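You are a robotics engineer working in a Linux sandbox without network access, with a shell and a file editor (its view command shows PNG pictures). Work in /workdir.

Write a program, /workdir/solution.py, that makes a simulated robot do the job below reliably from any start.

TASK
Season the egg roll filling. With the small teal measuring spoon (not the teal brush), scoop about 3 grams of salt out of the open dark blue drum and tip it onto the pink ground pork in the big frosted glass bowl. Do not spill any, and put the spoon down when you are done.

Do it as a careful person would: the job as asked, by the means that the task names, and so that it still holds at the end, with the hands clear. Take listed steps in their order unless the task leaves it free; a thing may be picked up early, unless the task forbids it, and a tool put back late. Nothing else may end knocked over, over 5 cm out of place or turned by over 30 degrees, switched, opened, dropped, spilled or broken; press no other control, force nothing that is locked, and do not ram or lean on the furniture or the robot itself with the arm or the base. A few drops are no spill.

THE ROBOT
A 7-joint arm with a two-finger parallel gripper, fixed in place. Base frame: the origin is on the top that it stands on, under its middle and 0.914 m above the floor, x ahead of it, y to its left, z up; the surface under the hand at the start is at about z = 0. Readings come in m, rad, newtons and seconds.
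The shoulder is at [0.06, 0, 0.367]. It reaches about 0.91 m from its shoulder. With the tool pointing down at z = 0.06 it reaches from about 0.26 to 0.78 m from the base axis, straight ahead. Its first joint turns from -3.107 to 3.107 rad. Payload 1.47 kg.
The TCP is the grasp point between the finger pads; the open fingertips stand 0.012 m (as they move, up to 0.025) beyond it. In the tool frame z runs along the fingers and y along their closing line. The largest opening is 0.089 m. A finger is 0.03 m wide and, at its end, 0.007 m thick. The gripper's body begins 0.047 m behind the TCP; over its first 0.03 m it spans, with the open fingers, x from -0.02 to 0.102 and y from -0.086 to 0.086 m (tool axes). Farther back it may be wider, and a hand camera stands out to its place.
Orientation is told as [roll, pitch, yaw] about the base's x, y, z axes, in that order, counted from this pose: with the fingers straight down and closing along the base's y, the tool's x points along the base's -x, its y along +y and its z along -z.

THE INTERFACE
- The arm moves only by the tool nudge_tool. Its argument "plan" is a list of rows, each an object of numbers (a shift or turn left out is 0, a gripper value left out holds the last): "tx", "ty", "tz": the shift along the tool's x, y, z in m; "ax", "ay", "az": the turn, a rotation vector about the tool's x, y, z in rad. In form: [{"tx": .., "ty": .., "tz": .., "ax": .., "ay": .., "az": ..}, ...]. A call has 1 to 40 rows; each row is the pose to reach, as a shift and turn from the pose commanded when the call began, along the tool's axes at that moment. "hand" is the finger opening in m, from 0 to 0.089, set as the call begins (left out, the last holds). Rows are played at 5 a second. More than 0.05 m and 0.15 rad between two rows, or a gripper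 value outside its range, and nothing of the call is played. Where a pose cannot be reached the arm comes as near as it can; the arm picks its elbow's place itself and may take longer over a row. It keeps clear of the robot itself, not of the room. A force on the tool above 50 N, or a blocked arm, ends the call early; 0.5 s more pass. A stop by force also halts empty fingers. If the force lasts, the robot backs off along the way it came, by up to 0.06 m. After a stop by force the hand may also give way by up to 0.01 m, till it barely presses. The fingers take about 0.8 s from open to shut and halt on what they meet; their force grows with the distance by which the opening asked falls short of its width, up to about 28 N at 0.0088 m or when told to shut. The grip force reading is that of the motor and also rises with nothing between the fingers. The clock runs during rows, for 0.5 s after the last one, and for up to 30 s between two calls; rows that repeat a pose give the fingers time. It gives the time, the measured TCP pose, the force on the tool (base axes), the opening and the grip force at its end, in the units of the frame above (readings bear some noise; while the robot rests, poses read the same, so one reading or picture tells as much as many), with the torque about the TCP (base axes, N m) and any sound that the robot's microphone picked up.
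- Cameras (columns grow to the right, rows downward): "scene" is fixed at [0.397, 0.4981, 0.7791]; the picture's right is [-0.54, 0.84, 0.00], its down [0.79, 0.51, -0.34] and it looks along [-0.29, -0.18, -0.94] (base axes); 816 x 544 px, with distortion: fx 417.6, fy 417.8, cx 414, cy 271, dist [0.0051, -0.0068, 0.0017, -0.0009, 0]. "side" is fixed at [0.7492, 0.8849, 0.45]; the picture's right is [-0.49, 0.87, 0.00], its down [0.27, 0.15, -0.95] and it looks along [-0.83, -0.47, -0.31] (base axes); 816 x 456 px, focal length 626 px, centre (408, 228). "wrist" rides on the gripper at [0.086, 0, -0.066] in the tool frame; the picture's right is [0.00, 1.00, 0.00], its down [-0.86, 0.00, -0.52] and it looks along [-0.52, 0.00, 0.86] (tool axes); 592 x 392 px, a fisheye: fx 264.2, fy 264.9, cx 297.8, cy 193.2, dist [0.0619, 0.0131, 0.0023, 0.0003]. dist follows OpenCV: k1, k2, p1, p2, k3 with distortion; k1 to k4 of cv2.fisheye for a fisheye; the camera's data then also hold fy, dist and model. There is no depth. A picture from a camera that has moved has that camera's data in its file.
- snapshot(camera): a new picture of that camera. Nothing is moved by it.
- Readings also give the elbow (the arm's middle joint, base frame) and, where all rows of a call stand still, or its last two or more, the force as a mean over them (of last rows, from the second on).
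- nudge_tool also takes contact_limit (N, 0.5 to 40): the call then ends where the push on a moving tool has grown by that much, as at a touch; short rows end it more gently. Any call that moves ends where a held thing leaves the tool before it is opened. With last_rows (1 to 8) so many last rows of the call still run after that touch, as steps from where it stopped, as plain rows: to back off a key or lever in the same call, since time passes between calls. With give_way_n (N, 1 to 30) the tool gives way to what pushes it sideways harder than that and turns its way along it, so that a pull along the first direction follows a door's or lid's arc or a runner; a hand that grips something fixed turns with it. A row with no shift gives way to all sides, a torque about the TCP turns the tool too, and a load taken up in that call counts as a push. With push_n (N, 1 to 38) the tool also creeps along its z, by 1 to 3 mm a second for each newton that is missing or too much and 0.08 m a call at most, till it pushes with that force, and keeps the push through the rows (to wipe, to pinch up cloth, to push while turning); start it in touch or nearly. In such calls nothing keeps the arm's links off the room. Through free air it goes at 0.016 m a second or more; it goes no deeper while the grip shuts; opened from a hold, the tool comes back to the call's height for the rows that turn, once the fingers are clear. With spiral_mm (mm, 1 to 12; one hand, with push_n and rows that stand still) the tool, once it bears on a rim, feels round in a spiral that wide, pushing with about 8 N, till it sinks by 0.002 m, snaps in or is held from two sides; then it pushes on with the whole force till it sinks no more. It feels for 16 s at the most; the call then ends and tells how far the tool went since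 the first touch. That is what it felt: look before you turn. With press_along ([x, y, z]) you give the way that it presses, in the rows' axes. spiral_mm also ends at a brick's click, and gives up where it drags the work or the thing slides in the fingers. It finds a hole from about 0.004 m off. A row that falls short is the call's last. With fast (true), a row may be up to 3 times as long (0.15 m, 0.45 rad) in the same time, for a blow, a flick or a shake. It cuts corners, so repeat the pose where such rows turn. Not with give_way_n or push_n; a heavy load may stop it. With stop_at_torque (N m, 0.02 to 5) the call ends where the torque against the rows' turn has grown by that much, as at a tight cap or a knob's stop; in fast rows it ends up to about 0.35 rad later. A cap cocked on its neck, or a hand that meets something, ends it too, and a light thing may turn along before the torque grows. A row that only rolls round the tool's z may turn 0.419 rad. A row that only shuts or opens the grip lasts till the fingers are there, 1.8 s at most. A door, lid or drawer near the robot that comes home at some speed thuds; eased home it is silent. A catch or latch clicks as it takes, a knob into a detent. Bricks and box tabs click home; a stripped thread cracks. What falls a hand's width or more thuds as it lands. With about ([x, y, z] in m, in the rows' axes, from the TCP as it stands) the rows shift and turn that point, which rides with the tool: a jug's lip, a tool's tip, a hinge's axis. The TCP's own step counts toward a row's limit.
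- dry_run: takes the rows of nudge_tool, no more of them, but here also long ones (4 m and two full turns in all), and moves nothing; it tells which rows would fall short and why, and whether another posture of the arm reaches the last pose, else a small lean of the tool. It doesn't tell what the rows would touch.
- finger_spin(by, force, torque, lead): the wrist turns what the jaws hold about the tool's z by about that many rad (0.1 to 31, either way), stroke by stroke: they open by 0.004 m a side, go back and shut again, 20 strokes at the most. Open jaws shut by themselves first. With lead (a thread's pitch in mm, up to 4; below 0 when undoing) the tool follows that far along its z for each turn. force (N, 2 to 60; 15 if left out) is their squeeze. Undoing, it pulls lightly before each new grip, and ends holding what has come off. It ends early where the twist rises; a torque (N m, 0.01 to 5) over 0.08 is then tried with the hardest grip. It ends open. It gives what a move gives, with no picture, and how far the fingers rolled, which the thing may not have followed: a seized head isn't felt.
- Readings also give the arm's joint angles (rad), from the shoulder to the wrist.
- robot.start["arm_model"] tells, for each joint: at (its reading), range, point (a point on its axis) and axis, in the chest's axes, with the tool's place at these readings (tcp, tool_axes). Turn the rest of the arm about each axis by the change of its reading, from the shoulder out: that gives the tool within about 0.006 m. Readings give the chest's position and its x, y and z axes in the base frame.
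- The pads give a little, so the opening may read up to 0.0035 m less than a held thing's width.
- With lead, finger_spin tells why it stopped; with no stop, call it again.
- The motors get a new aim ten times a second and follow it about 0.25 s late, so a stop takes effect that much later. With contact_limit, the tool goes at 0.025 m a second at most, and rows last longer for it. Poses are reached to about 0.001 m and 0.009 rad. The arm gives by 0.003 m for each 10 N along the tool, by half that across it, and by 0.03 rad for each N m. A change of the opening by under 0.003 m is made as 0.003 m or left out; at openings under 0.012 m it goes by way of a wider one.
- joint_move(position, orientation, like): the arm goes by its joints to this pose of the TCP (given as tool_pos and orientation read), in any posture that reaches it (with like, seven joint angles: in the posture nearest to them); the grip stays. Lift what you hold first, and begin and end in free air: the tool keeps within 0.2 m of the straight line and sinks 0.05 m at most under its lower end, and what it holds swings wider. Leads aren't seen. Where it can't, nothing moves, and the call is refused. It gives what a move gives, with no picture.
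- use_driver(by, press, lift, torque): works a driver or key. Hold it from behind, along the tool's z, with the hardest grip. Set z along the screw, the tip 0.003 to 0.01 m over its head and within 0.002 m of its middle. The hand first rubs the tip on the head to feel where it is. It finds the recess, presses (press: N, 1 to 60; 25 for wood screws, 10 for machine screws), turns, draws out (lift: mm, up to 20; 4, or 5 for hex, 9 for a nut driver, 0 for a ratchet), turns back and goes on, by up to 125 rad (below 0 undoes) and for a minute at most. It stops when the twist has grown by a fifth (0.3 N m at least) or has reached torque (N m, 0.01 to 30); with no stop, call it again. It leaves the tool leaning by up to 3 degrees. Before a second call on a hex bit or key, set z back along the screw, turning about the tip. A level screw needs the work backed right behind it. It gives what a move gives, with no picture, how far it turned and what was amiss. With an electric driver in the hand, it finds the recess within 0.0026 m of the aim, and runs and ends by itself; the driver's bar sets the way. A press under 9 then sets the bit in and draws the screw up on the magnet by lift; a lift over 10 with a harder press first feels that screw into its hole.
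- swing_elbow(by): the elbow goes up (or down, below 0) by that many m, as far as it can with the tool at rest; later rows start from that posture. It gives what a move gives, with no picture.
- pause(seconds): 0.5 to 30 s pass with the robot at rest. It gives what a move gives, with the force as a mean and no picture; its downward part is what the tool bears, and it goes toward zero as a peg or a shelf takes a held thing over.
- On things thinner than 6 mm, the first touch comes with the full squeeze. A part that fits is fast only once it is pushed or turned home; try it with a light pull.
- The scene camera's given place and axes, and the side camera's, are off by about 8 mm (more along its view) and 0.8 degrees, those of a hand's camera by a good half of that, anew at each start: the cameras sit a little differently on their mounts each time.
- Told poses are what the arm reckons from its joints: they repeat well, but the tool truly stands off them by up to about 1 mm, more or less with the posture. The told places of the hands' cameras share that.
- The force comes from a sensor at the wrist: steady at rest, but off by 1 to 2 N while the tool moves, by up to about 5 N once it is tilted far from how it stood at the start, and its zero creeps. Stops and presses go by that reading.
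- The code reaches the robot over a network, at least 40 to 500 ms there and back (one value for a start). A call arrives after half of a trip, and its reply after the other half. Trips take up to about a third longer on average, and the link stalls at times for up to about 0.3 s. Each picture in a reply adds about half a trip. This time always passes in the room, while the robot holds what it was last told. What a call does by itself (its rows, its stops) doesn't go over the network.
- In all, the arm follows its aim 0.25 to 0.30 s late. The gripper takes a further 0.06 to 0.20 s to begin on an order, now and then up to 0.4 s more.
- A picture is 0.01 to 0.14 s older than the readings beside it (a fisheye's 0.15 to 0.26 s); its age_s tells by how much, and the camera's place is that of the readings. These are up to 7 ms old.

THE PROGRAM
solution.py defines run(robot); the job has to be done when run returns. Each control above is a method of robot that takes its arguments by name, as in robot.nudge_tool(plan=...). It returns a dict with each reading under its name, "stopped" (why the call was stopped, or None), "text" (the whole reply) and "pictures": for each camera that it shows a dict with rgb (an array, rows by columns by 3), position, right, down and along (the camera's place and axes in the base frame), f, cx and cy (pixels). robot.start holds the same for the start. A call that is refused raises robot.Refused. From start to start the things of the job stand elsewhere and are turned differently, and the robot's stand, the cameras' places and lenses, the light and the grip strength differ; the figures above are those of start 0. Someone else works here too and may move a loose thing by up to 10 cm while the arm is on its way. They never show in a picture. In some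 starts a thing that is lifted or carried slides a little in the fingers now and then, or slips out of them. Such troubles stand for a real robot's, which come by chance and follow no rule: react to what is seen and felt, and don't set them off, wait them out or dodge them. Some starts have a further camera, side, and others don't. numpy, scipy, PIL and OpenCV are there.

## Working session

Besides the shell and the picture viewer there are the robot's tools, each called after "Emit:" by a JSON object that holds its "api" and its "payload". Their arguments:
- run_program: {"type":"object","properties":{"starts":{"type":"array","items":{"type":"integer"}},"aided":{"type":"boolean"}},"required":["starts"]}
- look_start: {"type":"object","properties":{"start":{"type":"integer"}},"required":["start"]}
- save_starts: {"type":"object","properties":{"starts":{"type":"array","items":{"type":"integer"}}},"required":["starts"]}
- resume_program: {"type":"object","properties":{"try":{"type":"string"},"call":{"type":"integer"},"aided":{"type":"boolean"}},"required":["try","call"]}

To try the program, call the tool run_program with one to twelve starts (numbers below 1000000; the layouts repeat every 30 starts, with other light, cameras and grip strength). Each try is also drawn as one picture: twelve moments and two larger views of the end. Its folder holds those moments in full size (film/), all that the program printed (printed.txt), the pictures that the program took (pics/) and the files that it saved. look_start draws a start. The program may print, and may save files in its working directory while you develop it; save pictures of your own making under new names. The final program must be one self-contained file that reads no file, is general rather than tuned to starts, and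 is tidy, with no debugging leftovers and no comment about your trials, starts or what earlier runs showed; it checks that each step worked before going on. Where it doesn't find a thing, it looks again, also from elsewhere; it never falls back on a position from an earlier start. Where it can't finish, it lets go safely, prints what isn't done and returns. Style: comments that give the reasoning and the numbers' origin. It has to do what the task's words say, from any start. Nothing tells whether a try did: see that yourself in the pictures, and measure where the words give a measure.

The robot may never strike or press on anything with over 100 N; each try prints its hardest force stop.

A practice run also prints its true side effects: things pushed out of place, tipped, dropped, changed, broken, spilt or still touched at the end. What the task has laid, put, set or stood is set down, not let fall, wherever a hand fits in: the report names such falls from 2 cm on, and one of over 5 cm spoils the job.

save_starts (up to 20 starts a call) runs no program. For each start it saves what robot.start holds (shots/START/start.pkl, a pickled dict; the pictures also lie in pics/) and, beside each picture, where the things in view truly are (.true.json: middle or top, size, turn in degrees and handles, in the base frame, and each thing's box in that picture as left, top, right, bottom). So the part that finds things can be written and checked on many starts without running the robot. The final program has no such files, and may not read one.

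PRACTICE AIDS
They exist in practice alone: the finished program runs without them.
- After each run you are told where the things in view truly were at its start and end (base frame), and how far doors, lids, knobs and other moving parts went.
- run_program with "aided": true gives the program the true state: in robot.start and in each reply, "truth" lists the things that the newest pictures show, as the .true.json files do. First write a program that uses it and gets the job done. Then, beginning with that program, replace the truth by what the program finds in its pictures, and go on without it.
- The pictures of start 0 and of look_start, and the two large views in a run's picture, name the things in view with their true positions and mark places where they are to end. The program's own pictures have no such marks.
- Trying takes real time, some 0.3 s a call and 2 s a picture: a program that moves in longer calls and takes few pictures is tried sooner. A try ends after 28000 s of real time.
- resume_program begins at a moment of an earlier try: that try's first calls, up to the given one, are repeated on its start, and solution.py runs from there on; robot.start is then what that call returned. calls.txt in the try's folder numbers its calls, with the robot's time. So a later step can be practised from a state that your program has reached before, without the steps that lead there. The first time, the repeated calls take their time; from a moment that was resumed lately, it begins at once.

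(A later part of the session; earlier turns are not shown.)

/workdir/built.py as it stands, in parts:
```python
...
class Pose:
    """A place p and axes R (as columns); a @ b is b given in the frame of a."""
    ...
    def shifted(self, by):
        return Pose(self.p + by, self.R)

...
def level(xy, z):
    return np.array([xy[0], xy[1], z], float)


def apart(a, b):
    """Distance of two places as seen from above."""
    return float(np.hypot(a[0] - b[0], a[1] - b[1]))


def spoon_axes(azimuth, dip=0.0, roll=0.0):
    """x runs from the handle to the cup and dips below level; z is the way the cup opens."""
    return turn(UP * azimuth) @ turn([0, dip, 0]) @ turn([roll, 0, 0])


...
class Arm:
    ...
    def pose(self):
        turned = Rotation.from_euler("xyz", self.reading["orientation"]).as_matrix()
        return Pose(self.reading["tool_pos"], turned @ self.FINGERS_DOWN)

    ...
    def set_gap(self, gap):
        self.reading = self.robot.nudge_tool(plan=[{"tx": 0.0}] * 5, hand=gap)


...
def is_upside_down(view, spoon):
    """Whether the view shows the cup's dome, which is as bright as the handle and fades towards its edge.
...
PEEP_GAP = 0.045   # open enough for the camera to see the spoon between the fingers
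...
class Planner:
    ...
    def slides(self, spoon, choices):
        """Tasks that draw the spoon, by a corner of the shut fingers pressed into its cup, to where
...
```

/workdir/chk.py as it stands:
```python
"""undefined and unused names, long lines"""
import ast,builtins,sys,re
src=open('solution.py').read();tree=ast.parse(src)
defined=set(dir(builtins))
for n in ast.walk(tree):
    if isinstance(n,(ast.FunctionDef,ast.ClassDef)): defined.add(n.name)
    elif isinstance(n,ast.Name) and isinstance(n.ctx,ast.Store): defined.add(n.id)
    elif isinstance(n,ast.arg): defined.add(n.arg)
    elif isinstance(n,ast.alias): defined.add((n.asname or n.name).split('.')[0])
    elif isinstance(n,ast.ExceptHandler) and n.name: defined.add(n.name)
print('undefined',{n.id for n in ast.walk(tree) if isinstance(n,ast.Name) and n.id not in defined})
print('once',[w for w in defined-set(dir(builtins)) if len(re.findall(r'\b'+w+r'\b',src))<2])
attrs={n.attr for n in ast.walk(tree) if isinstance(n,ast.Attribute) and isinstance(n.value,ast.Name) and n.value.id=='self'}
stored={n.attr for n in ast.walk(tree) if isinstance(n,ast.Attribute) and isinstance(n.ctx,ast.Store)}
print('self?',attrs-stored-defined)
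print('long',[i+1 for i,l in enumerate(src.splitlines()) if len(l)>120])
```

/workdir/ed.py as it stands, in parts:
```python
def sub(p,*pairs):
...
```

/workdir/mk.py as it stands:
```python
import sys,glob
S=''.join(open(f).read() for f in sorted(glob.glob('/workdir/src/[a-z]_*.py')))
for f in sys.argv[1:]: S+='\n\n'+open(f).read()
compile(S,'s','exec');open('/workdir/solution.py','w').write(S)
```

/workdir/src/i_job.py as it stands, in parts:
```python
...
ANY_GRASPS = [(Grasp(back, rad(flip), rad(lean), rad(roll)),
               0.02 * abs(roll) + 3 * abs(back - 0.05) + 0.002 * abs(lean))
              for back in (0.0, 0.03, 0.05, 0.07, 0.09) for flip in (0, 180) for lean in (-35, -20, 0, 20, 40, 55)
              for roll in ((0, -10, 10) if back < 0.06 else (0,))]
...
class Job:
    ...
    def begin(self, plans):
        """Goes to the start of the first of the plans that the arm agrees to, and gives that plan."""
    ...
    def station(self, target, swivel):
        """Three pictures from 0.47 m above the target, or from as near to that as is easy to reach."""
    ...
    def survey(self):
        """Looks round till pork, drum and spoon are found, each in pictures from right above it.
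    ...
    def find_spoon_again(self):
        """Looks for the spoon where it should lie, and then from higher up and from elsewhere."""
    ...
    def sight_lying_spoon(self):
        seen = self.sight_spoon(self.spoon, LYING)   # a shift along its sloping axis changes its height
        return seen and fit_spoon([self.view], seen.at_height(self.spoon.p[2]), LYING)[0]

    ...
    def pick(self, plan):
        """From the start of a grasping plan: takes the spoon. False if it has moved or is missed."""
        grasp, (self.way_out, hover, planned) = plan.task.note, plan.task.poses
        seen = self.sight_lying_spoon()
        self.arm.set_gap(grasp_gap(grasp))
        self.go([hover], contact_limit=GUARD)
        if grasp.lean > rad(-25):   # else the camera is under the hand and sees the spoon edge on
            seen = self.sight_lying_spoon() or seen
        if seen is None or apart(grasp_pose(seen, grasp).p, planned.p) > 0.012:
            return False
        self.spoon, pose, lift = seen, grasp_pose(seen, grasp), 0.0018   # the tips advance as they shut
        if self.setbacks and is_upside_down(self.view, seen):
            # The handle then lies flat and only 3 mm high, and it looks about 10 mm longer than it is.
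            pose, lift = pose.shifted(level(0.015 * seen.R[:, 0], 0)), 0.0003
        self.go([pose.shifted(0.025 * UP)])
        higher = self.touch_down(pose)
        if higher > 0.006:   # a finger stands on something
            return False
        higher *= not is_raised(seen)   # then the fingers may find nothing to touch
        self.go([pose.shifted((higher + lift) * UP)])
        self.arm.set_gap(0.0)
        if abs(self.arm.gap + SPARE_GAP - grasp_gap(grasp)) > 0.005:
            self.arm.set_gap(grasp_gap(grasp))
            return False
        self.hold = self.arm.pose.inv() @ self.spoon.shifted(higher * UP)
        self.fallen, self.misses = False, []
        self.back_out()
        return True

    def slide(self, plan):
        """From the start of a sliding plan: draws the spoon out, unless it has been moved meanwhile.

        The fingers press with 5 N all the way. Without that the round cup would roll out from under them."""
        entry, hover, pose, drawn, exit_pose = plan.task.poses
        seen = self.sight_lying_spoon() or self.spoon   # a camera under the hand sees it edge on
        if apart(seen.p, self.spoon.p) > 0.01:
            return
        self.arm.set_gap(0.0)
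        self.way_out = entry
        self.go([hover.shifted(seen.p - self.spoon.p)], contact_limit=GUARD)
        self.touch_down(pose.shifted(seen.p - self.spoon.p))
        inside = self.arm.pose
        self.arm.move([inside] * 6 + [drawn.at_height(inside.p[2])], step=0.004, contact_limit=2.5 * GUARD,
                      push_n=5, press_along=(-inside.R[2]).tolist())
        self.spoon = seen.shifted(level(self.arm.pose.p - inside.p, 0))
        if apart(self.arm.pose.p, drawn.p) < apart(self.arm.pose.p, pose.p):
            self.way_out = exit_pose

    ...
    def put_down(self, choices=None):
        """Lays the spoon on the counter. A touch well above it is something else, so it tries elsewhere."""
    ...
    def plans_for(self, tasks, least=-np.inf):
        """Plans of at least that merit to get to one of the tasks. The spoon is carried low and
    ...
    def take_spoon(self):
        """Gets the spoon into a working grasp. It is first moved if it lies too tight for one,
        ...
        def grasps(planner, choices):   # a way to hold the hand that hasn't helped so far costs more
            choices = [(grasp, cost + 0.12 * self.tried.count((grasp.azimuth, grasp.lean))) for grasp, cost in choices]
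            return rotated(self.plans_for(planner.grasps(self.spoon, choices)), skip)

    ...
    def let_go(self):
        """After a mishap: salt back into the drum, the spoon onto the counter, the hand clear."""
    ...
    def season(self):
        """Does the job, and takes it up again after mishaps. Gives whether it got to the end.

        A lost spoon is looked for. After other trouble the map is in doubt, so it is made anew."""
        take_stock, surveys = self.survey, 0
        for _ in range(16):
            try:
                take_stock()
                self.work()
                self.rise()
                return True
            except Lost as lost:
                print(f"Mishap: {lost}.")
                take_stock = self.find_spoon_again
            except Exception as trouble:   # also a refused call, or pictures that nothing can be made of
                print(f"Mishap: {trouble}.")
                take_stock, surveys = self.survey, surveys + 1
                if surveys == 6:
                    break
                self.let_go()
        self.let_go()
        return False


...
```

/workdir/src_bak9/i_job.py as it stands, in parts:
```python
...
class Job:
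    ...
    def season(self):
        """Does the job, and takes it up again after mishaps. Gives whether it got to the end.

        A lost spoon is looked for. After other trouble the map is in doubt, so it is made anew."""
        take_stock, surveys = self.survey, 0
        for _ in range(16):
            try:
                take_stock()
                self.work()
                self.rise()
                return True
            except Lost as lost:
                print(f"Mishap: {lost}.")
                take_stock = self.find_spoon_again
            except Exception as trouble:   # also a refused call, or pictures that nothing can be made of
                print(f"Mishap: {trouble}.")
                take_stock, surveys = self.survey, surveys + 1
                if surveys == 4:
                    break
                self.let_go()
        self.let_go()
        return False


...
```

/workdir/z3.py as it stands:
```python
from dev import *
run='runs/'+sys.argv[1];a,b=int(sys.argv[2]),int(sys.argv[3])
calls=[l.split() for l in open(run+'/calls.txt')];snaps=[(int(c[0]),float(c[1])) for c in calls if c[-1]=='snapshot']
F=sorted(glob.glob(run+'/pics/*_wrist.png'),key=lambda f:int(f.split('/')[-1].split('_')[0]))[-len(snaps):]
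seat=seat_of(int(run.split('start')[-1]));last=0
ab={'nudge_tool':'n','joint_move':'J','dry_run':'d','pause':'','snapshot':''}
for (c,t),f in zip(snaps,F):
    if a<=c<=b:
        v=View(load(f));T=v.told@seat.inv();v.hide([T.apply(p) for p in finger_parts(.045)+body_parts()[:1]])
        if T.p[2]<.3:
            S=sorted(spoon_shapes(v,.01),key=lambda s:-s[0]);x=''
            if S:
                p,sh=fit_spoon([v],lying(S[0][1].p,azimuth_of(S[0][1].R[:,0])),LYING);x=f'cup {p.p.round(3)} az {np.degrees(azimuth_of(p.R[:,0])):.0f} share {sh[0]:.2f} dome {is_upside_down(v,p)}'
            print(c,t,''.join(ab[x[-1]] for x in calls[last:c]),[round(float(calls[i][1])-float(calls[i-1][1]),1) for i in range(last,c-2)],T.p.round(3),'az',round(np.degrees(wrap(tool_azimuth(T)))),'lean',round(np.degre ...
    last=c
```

```bash
cd /workdir; time python z3.py 061_start222 120 520 2>&1 | cut -c1-220
```

```text
126 329.3 nnJdn [2.0, 5.2, 1.8, 0.2, 2.2] [0.275 0.351 0.16 ] az 100 lean 56 cup [0.137 0.471 0.014] az 97 share 0.42 dome True
134 353.6 nnnnnn [2.5, 5.7, 3.7, 5.8, 2.7, 2.4] [0.266 0.322 0.159] az 100 lean 56 cup [0.147 0.475 0.014] az 92 share 0.39 dome True
144 374.6 nnJJJJdn [2.2, 5.7, 3.3, 2.3, 2.0, 1.6, 0.2, 2.2] [0.269 0.362 0.164] az -110 lean 38 cup [0.333 0.368 0.015] az 136 share 0.63 dome False
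152 398.0 nnnnnn [2.7, 5.6, 3.8, 4.6, 2.8, 2.5] [0.293 0.327 0.164] az -110 lean 37 cup [0.295 0.335 0.014] az 138 share 0.68 dome False
159 414.1 nnJdn [2.2, 4.1, 5.9, 0.2, 2.2] [0.362 0.271 0.154] az 138 lean 0 cup [0.304 0.333 0.014] az 137 share 0.93 dome False
163 422.9 nn [2.3, 5.0] [0.363 0.27  0.05 ] az 138 lean 0 cup [0.304 0.334 0.014] az 138 share 0.73 dome False
172 439.0 nnnnnnn [1.1, 3.8, 1.0, 2.1, 2.7, 1.6, 2.3] [0.363 0.27  0.155] az 138 lean 0 cup [0.323 0.303 0.015] az 145 share 0.77 dome True
180 452.5 nnnJdn [2.1, 1.8, 3.5, 2.2, 0.2, 2.2] [0.377 0.257 0.158] az 145 lean 20 cup [0.612 0.308 0.014] az -134 share 0.66 dome False
184 462.1 nn [2.4, 5.8] [0.376 0.258 0.054] az 145 lean 20 cup [0.367 0.33  0.015] az 137 share 0.48 dome True
193 479.3 nnnnnnn [1.4, 3.9, 1.1, 2.2, 2.2, 2.7, 2.2] [0.377 0.257 0.158] az 145 lean 20 cup [0.374 0.329 0.015] az 135 share 0.82 dome True
200 489.6 nnJdn [2.0, 3.1, 1.4, 0.2, 2.2] [0.355 0.242 0.158] az 135 lean 10 cup [0.375 0.326 0.015] az 135 share 0.92 dome True
204 499.2 nn [2.4, 5.6] [0.399 0.286 0.052] az 134 lean 10 cup [0.375 0.329 0.015] az 133 share 0.59 dome True
213 516.5 nnnnnnn [1.4, 3.8, 1.1, 2.1, 2.2, 3.0, 2.2] [0.356 0.243 0.158] az 135 lean 10 cup [0.376 0.328 0.015] az 141 share 0.80 dome True
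220 533.4 nnJdn [1.9, 6.3, 4.7, 0.3, 2.2] [0.331 0.279 0.165] az -90 lean 35 cup [0.369 0.32  0.014] az 144 share 0.62 dome True
228 556.7 nnnnnn [2.7, 5.6, 2.8, 5.8, 2.8, 2.1] [0.319 0.27  0.164] az -90 lean 35 cup [0.366 0.319 0.014] az 145 share 0.68 dome True
235 573.9 nnJdn [2.2, 5.9, 5.2, 0.3, 2.2] [0.324 0.271 0.165] az -160 lean 35 cup [0.364 0.325 0.015] az 144 share 0.51 dome True
243 596.9 nnnnnn [2.9, 5.6, 3.3, 4.6, 2.8, 2.4] [0.33  0.276 0.162] az -160 lean 35 cup [0.366 0.326 0.015] az 142 share 0.52 dome True
250 614.2 nnJdn [2.3, 5.8, 5.3, 0.2, 2.2] [0.328 0.274 0.164] az -90 lean 35 cup [0.369 0.319 0.014] az 143 share 0.62 dome True
258 638.3 nnnnnn [2.7, 5.6, 3.1, 6.0, 2.8, 2.4] [0.317 0.264 0.164] az -90 lean 35 cup [0.369 0.319 0.014] az 143 share 0.66 dome True
265 655.6 nnJdn [2.1, 6.1, 5.3, 0.2, 2.2] [0.368 0.254 0.165] az -170 lean 35 cup [0.37  0.327 0.014] az 141 share 0.51 dome True
273 678.6 nnnnnn [2.7, 5.8, 3.4, 4.5, 2.8, 2.4] [0.332 0.277 0.161] az -170 lean 35 cup [0.369 0.328 0.015] az 141 share 0.51 dome True
293 713.1 nnJJJdn [4.3, 4.4, 2.7, 1.9, 1.4, 0.3, 2.3] [0.334 0.279 0.164] az -100 lean 35 cup [0.371 0.321 0.014] az 142 share 0.65 dome True
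301 735.3 nnnnnn [2.8, 5.5, 3.3, 4.2, 2.8, 2.1] [0.342 0.286 0.163] az -100 lean 35 cup [0.371 0.322 0.014] az 140 share 0.63 dome True
308 752.6 nnJdn [2.2, 5.9, 5.4, 0.2, 2.2] [0.37  0.257 0.164] az -170 lean 35 cup [0.375 0.328 0.014] az 138 share 0.59 dome True
316 775.6 nnnnnn [2.8, 5.7, 3.3, 4.6, 2.8, 2.4] [0.334 0.28  0.162] az -170 lean 34 cup [0.371 0.329 0.015] az 138 share 0.52 dome True
334 807.1 nnJdn [4.3, 4.6, 3.2, 0.2, 2.3] [0.337 0.282 0.164] az -100 lean 35 cup [0.372 0.322 0.014] az 139 share 0.62 dome True
342 830.6 nnnnnn [2.7, 5.5, 2.9, 5.8, 2.8, 2.4] [0.303 0.324 0.164] az -100 lean 35 cup [0.363 0.324 0.014] az 139 share 0.64 dome True
349 848.2 nnJdn [2.2, 6.0, 5.5, 0.2, 2.3] [0.32  0.277 0.165] az -160 lean 35 cup [0.362 0.328 0.015] az 139 share 0.51 dome True
357 872.4 nnnnnn [2.8, 5.6, 3.3, 5.8, 2.8, 2.4] [0.292 0.29  0.163] az -160 lean 35 cup [0.361 0.329 0.015] az 139 share 0.52 dome True
417 989.4 nnJdn [19.2, 4.1, 2.6, 0.3, 2.2] [0.306 0.316 0.161] az 80 lean 55 cup [0.659 0.377 0.015] az 58 share 0.62 dome True
425 1012.5 nnnnnn [2.5, 5.6, 2.8, 5.8, 2.6, 2.4] [0.29  0.314 0.16 ] az 80 lean 55 cup [0.658 0.376 0.015] az 58 share 0.56 dome True
446 1054.1 nnJJJJdn [4.2, 4.8, 2.5, 1.9, 1.7, 6.8, 0.2, 2.4] [0.326 0.282 0.164] az -120 lean 35 cup [0.364 0.325 0.014] az 140 share 0.66 dome True
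454 1078.6 nnnnnn [2.5, 5.4, 3.4, 6.8, 2.8, 2.1] [0.276 0.287 0.164] az -120 lean 35 cup [0.361 0.325 0.014] az 139 share 0.52 dome True
472 1111.4 nnJdn [4.3, 4.1, 3.8, 0.2, 2.5] [0.308 0.325 0.164] az -120 lean 35 cup [0.363 0.327 0.014] az 137 share 0.55 dome True
480 1136.5 nnnnnn [2.7, 5.6, 3.2, 7.0, 2.7, 2.4] [0.268 0.324 0.164] az -120 lean 35 cup [0.365 0.328 0.014] az 136 share 0.51 dome True
498 1167.2 nnJdn [4.3, 4.1, 2.0, 0.2, 2.2] [0.301 0.319 0.162] az 70 lean 55 cup [0.657 0.376 0.015] az 58 share 0.62 dome True
506 1190.8 nnnnnn [2.9, 5.6, 2.9, 5.8, 2.5, 2.4] [0.292 0.29  0.161] az 70 lean 55 cup [0.374 0.322 0.014] az 135 share 0.56 dome True
513 1206.8 nnJdn [2.1, 5.7, 4.4, 0.2, 2.2] [0.325 0.28  0.164] az -120 lean 35 cup [0.365 0.325 0.014] az 139 share 0.68 dome True
real	0m6.009s
user	0m5.746s
sys	0m0.462s
```

```bash
cd /workdir; time python z3.py 061_start239 40 520 2>&1 | cut -c1-220; cat runs/061_start239/printed.txt
```

```text
51 113.7 nnJdJdJdn [24.6, 3.5, 1.8, 0.4, 1.5, 0.5, 1.5, 0.5, 2.3] [0.153 0.327 0.161] az 28 lean 17 cup [0.105 0.291 0.015] az 43 share 0.70 dome False
55 123.6 nn [2.2, 5.9] [0.112 0.285 0.057] az 28 lean 17 cup [0.173 0.349 0.014] az -81 share 0.38 dome False
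65 148.2 nnnnndnn [1.7, 3.9, 1.2, 2.4, 4.0, 3.9, 3.1, 2.6] [0.227 0.32  0.194] az -13 lean 17 cup [0.235 0.195 0.015] az -40 share 0.89 dome False
198 542.2 nnJdn [28.4, 29.9, 2.3, 0.4, 2.5] [0.235 0.197 0.158] az 138 lean 30 cup [0.66  0.261 0.015] az -135 share 0.54 dome True
206 561.7 nnnnnn [2.3, 5.2, 1.2, 3.3, 3.6, 2.0] [0.236 0.198 0.158] az 138 lean 30 cup [0.658 0.262 0.015] az -137 share 0.55 dome True
213 604.0 nnJdn [2.3, 30.6, 4.4, 0.5, 2.6] [0.291 0.195 0.158] az -42 lean 30 cup [0.241 0.195 0.015] az -41 share 0.77 dome False
221 623.5 nnnnnn [2.4, 5.8, 1.2, 3.3, 3.0, 2.0] [0.292 0.194 0.157] az -43 lean 30 cup [0.241 0.195 0.015] az -42 share 0.77 dome False
228 663.6 nnJdn [2.4, 31.6, 1.4, 0.4, 2.4] [0.293 0.193 0.157] az -42 lean 20 cup [0.239 0.196 0.015] az -42 share 0.76 dome True
232 673.7 nn [2.4, 5.8] [0.234 0.194 0.052] az -42 lean 20 cup [0.241 0.194 0.016] az -43 share 0.54 dome False
238 685.6 nnnn [1.6, 3.2, 3.2, 2.0] [0.294 0.192 0.156] az -42 lean 20 cup [0.239 0.196 0.015] az -42 share 0.77 dome True
245 728.0 nnJdn [2.4, 31.3, 3.9, 0.4, 2.6] [0.238 0.193 0.158] az 153 lean 30 cup [0.693 0.28  0.01 ] az 38 share 0.45 dome False
253 746.9 nnnnnn [2.5, 5.2, 1.2, 3.2, 3.0, 2.0] [0.238 0.192 0.158] az 153 lean 30 cup [0.236 0.189 0.014] az -43 share 0.95 dome True
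260 784.5 nnJdn [2.3, 29.0, 1.6, 0.4, 2.4] [0.238 0.192 0.156] az 137 lean 10 cup [0.236 0.189 0.014] az -43 share 0.93 dome True
264 794.0 nn [2.5, 5.1] [0.238 0.195 0.051] az 137 lean 10 cup [0.24  0.185 0.014] az -43 share 0.58 dome False
270 805.8 nnnn [1.7, 3.4, 2.8, 2.0] [0.238 0.194 0.155] az 137 lean 10 cup [0.236 0.189 0.014] az -43 share 0.93 dome True
277 847.2 nnJdn [2.4, 32.4, 1.7, 0.5, 2.5] [0.237 0.197 0.153] az 108 lean 0 cup [0.234 0.189 0.014] az -42 share 0.90 dome True
281 856.5 nn [2.3, 5.1] [0.236 0.197 0.049] az 108 lean 0 cup [0.235 0.187 0.014] az -42 share 0.58 dome False
287 868.1 nnnn [1.7, 3.2, 2.8, 2.0] [0.236 0.196 0.153] az 108 lean 0 cup [0.234 0.189 0.014] az -42 share 0.94 dome True
294 909.0 nnJdn [2.3, 28.2, 5.4, 0.5, 2.5] [0.235 0.131 0.157] az -43 lean 20 
298 919.1 nn [2.3, 5.9] [0.237 0.191 0.052] az -43 lean 20 cup [0.236 0.199 0.015] az -42 share 0.90 dome True
304 930.9 nnnn [1.6, 3.3, 3.0, 2.0] [0.237 0.131 0.157] az -43 lean 20 
311 974.4 nnJdn [2.4, 28.0, 7.5, 0.5, 3.2] [0.241 0.19  0.159] az 122 lean 40 cup [0.237 0.187 0.014] az -43 share 0.77 dome True
315 983.8 nn [2.2, 5.3] [0.24  0.189 0.053] az 122 lean 40 cup [0.236 0.187 0.014] az -43 share 0.62 dome False
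321 995.6 nnnn [1.7, 3.3, 2.9, 2.0] [0.239 0.19  0.157] az 122 lean 40 cup [0.236 0.187 0.014] az -43 share 0.73 dome False
328 1035.9 nnJdn [2.3, 28.3, 4.8, 0.4, 2.6] [0.235 0.19  0.156] az -43 lean 10 cup [0.236 0.199 0.015] az -43 share 0.87 dome True
332 1045.2 nn [2.2, 5.2] [0.236 0.19  0.051] az -43 lean 10 cup [0.238 0.198 0.015] az -42 share 0.76 dome False
338 1056.8 nnnn [1.6, 3.3, 2.8, 2.0] [0.235 0.191 0.155] az -43 lean 10 cup [0.236 0.199 0.015] az -42 share 0.82 dome True
345 1094.6 nnJdn [2.4, 28.8, 2.0, 0.4, 2.4] [0.234 0.192 0.158] az -27 lean 30 cup [0.239 0.197 0.015] az -42 share 0.77 dome True
353 1113.5 nnnnnn [2.5, 5.3, 1.3, 3.2, 2.8, 2.0] [0.234 0.19  0.157] az -27 lean 30 cup [0.24  0.196 0.015] az -42 share 0.80 dome True
473 1462.0 nnJdn [23.9, 24.6, 3.8, 0.4, 2.4] [0.209 0.215 0.155] az -42 lean 0 cup [0.237 0.198 0.015] az -43 share 0.80 dome True
477 1471.9 nn [2.9, 5.2] [0.21  0.215 0.05 ] az -42 lean 0 cup [0.238 0.198 0.015] az -43 share 0.68 dome True
483 1483.2 nnnn [1.7, 2.6, 2.7, 2.4] [0.21  0.215 0.155] az -42 lean 1 cup [0.236 0.196 0.015] az -38 share 0.89 dome True
490 1515.6 nnJdn [2.4, 20.0, 5.3, 0.4, 2.4] [0.288 0.15  0.164] az 142 lean 51 cup [0.24  0.185 0.015] az -36 share 0.84 dome True
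494 1525.6 nn [2.3, 5.9] [0.246 0.193 0.058] az 142 lean 51 cup [0.239 0.186 0.015] az -36 share 0.65 dome False
503 1543.9 nnnnnnn [1.6, 3.6, 1.3, 2.4, 2.4, 3.1, 2.1] [0.288 0.149 0.164] az 142 lean 51 cup [0.242 0.182 0.015] az -41 share 0.84 dome True
510 1578.3 nnJdn [2.5, 18.8, 8.4, 0.4, 2.5] [0.237 0.193 0.158] az 139 lean 20 cup [0.239 0.182 0.014] az -43 share 0.79 dome True
514 1587.8 nn [2.5, 5.2] [0.235 0.193 0.053] az 139 lean 20 cup [0.24  0.182 0.014] az -43 share 0.70 dome False
Mishap: the spoon slipped out of the fingers.
Mishap: the hand can't get at the spoon.
Mishap: could not get hold of the spoon.
Mishap: the hand can't get at the spoon.
Mishap: the spoon slipped out of the fingers.
Mishap: the spoon isn't where it should be in the fingers.
Mishap: the hand can't get at the spoon.
Mishap: the hand can't get at the spoon.
Not done: no salt has been put on the pork.
real	0m4.944s
user	0m4.830s
sys	0m0.377s
```

```bash
cd /workdir; ls runs | tail -50 | tr '\n' ' '; ls runs/05[1-6]* -d; for r in runs/056*; do echo $r; cat $r/printed.txt | head -40; tail -60 $r/solution.py; done; cat ed.py
```

```text
057_start194 058_start183 058_start184 058_start185 058_start186 058_start187 058_start188 058_start189 058_start190 058_start191 058_start192 058_start195 058_start209 059_start193 059_start196 059_start197 059_start198 059_start199 059_start200 059_start201 059_start202 059_start203 059_start204 059_start205 059_start206 060_start207 060_start208 060_start210 060_start211 060_start212 060_start213 060_start214 060_start215 060_start216 060_start217 060_start218 060_start219 061_start220 061_start221 061_start222 061_start223 061_start224 061_start225 061_start226 061_start227 061_start228 061_start229 061_start230 061_start239 062_start222 runs/051_start166
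runs/052_start166
runs/053_start166
runs/054_start169
runs/055_start161
runs/056_start161
runs/056_start161
159 begin 0.61 sw [0.31,0.36]; arc stopped in row 15: the held thing left the tool; the commanded pose is now the measured one 16 0.0637 [0.5, 1.7, 0.9] 0.0
178 put_d ; 201 find_ [0.301, 0.356]; 203 begin ; 235 begin 0.20 sw [0.09,3.14,-0.35,0.0]; shut 0.0156 1.5
257 pick True; 265 begin 0.51 tr [0.39,0.3]; 279 put_d ; 284 find_ [0.392, 0.3]; 295 begin 0.22 sw [0.09,0.0,0.79,0.0]; shut 0.0156 -1.1
316 pick True; 318 moved 4,-5; w2.2=0.04; 337 begin 0.66 sw [0.28,0.4]; 346 touch 2; arc stopped in row 13: the held thing left the tool; the commanded pose is now the measured one 13 0.0615 [0.1, 1.0, 0.9] 0.0
355 put_d ; 378 find_ [0.282, 0.391]; 384 begin 0.07 sw [0.09,0.0,0.79,0.0]; shut 0.0161 1.0
406 pick True; w2.2=0.07; import sys;sys.path.insert(0,'/workdir')
from rs import *
def run(robot):
    j=resume(robot,'050_start161',(.088,45));j.setbacks=1
    j.hold=j.hold@Pose(np.zeros(3),spoon_axes(0,roll=np.pi))
    mv=j.arm.move
    def move(p,**k):
        r=mv(p,**k)
        if k.get('turn_step')==.05 and p: print('arc',r,len(fill_in(p,.005,.05)),j.arm.pose.p[2],j.arm.reading['contact_force'],j.arm.gap)
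        return r
    j.arm.move=move
    sg=j.arm.set_gap
    def gap(g):
        sg(g)
        if g==0: print('shut',j.arm.gap,j.arm.reading['contact_force'][2])
    j.arm.set_gap=gap
    j.put_down(j.choices);j.find_spoon_again();j.take_spoon()
def sub(p,*pairs):
    s=open(p).read()
    for a,b in pairs:
        if isinstance(a,tuple): i=s.index(a[0]);j=s.index(a[1],i) if a[1] else len(s);s=s[:i]+b+s[j:]
        else:
            assert a in s,a
            s=s.replace(a,b)
    open(p,'w').write(s)
```

```bash
cd /workdir; for r in runs/05[7-9]* runs/06[01]*; do n=$(grep -o "Mishap: [^.]*" $r/printed.txt | grep -v slipped | wc -l); s=$(grep -o "Mishap: the spoon slipped" $r/printed.txt | wc -l); if [ $n -gt 0 ]; then echo $r $n slips $s: $(grep -o "Mishap: [^.]*" $r/printed.txt | grep -v slipped | sort | uniq -c | tr '\n' ';'); fi; done; cp -r src src_bak11
```

```text
runs/057_start179 4 slips 1: 1 Mishap: could not find the pork; 1 Mishap: the arm was stopped: stopped in row 3: the force on the tool changed by as much as was asked; the commanded pose now lies on the row's line, as far along as the tool got; 1 Mishap: the arm was stopped: stopped in row 4: the force on the tool changed by as much as was asked; the commanded pose now lies on the row's line, as far along as the tool got; 1 Mishap: the hand can't get at the spoon;
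runs/058_start209 6 slips 2: 6 Mishap: the hand can't get at the spoon;
runs/061_start222 6 slips 1: 6 Mishap: could not get hold of the spoon;
runs/061_start239 6 slips 2: 1 Mishap: could not get hold of the spoon; 4 Mishap: the hand can't get at the spoon; 1 Mishap: the spoon isn't where it should be in the fingers;
```

```bash
cd /workdir; cat > e11.py <<'EOF'
from ed import sub
sub('src/i_job.py',
('''        seen = self.sight_lying_spoon() or self.spoon   # a camera under the hand sees it edge on
''','''        seen = self.sight_lying_spoon() or self.spoon   # a camera under the hand sees it edge on
        idle = self.arm.reading["contact_force"][2]   # in free air, the tilted sensor is off by up to 6 N
'''),
('''                      push_n=5, press_along''','''                      push_n=max(5.0 + idle, 1.0), press_along'''),
('''            # The handle then lies flat and only 3 mm high, and it looks about 10 mm longer than it is.
            pose, lift = pose.shifted(level(0.015 * seen.R[:, 0], 0)), 0.0003
''','''            # The handle then lies flat and only 3 mm high, and it looks about 10 mm longer than it is.
            pose, lift = pose.shifted(level(0.015 * (grasp.back > 0.06) * seen.R[:, 0], 0)), 0.0003
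'''),
('''                if surveys == 6:''','''                if surveys == 4:'''),
)
EOF
python e11.py; cat > x.py <<'EOF'
import random
def run(robot):
    j=Job(robot);rnd=random.Random(int(robot.start['tool_pos'][0]*1e5))
    T=lambda:int(j.arm.reading['t'])
    sg=j.arm.set_gap
    def gap(g):
        sg(g)
        if g==0: print('shut',round(j.arm.gap*1000,1),end=' ')
    j.arm.set_gap=gap
    td=j.touch_down
    def touch(p):
        r=td(p);print('td',round(r*1000,1),end=' ');return r
    j.touch_down=touch
    def dome():
        views=j.station(j.spoon.p,0.0);j.arm.set_gap(PEEP_GAP)
        return [int(is_upside_down(v,j.spoon)) for v in views]
    j.survey();j.take_spoon();j.setbacks=1
    j.hold=j.hold@Pose(np.zeros(3),spoon_axes(0,roll=np.pi))
    j.put_down(j.choices);j.find_spoon_again()
    print(T(),'dome',dome())
    tests=['slide',0.05,0.03,0.0,'slide',0.07];rnd.shuffle(tests)
    for t in tests[:4]:
        try:
            was=j.spoon
            if t=='slide':
                plans=j.plans_for(j.planner.slides(j.spoon,ANY_GRASPS[::3]));rnd.shuffle(plans)
                plan=j.begin(plans)
                print(T(),'slide lean',round(np.degrees(np.arccos(-j.arm.pose.R[2,2]))),'want',round(apart(plan.task.note.p,was.p)*1000),end=' ')
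                j.slide(plan)
            else:
                ch=[(g,0) for g,c in ANY_GRASPS if g.back==t];rnd.shuffle(ch)
                plan=j.begin(j.plans_for(j.planner.grasps(j.spoon,ch[:3])))
                print(T(),'pick',t,np.degrees(plan.task.note[1:]).round(),end=' ')
                ok=j.pick(plan);print('dome',int(is_upside_down(j.view,j.spoon)),ok,end=' ')
                if ok: j.put_down(j.choices)
            j.find_spoon_again();print('moved',round(apart(j.spoon.p,was.p)*1000))
        except Lost as e:
            print('LOST');j.find_spoon_again()
        except Exception as e: print('EXC',repr(e)[:80]);j.let_go();j.find_spoon_again()
    print(T(),'dome',dome())
EOF
python mk.py x.py && python chk.py && python -c "import solution"
```

```text
undefined set()
once ['__matmul__', 'c']
self? set()
long [1787]
```

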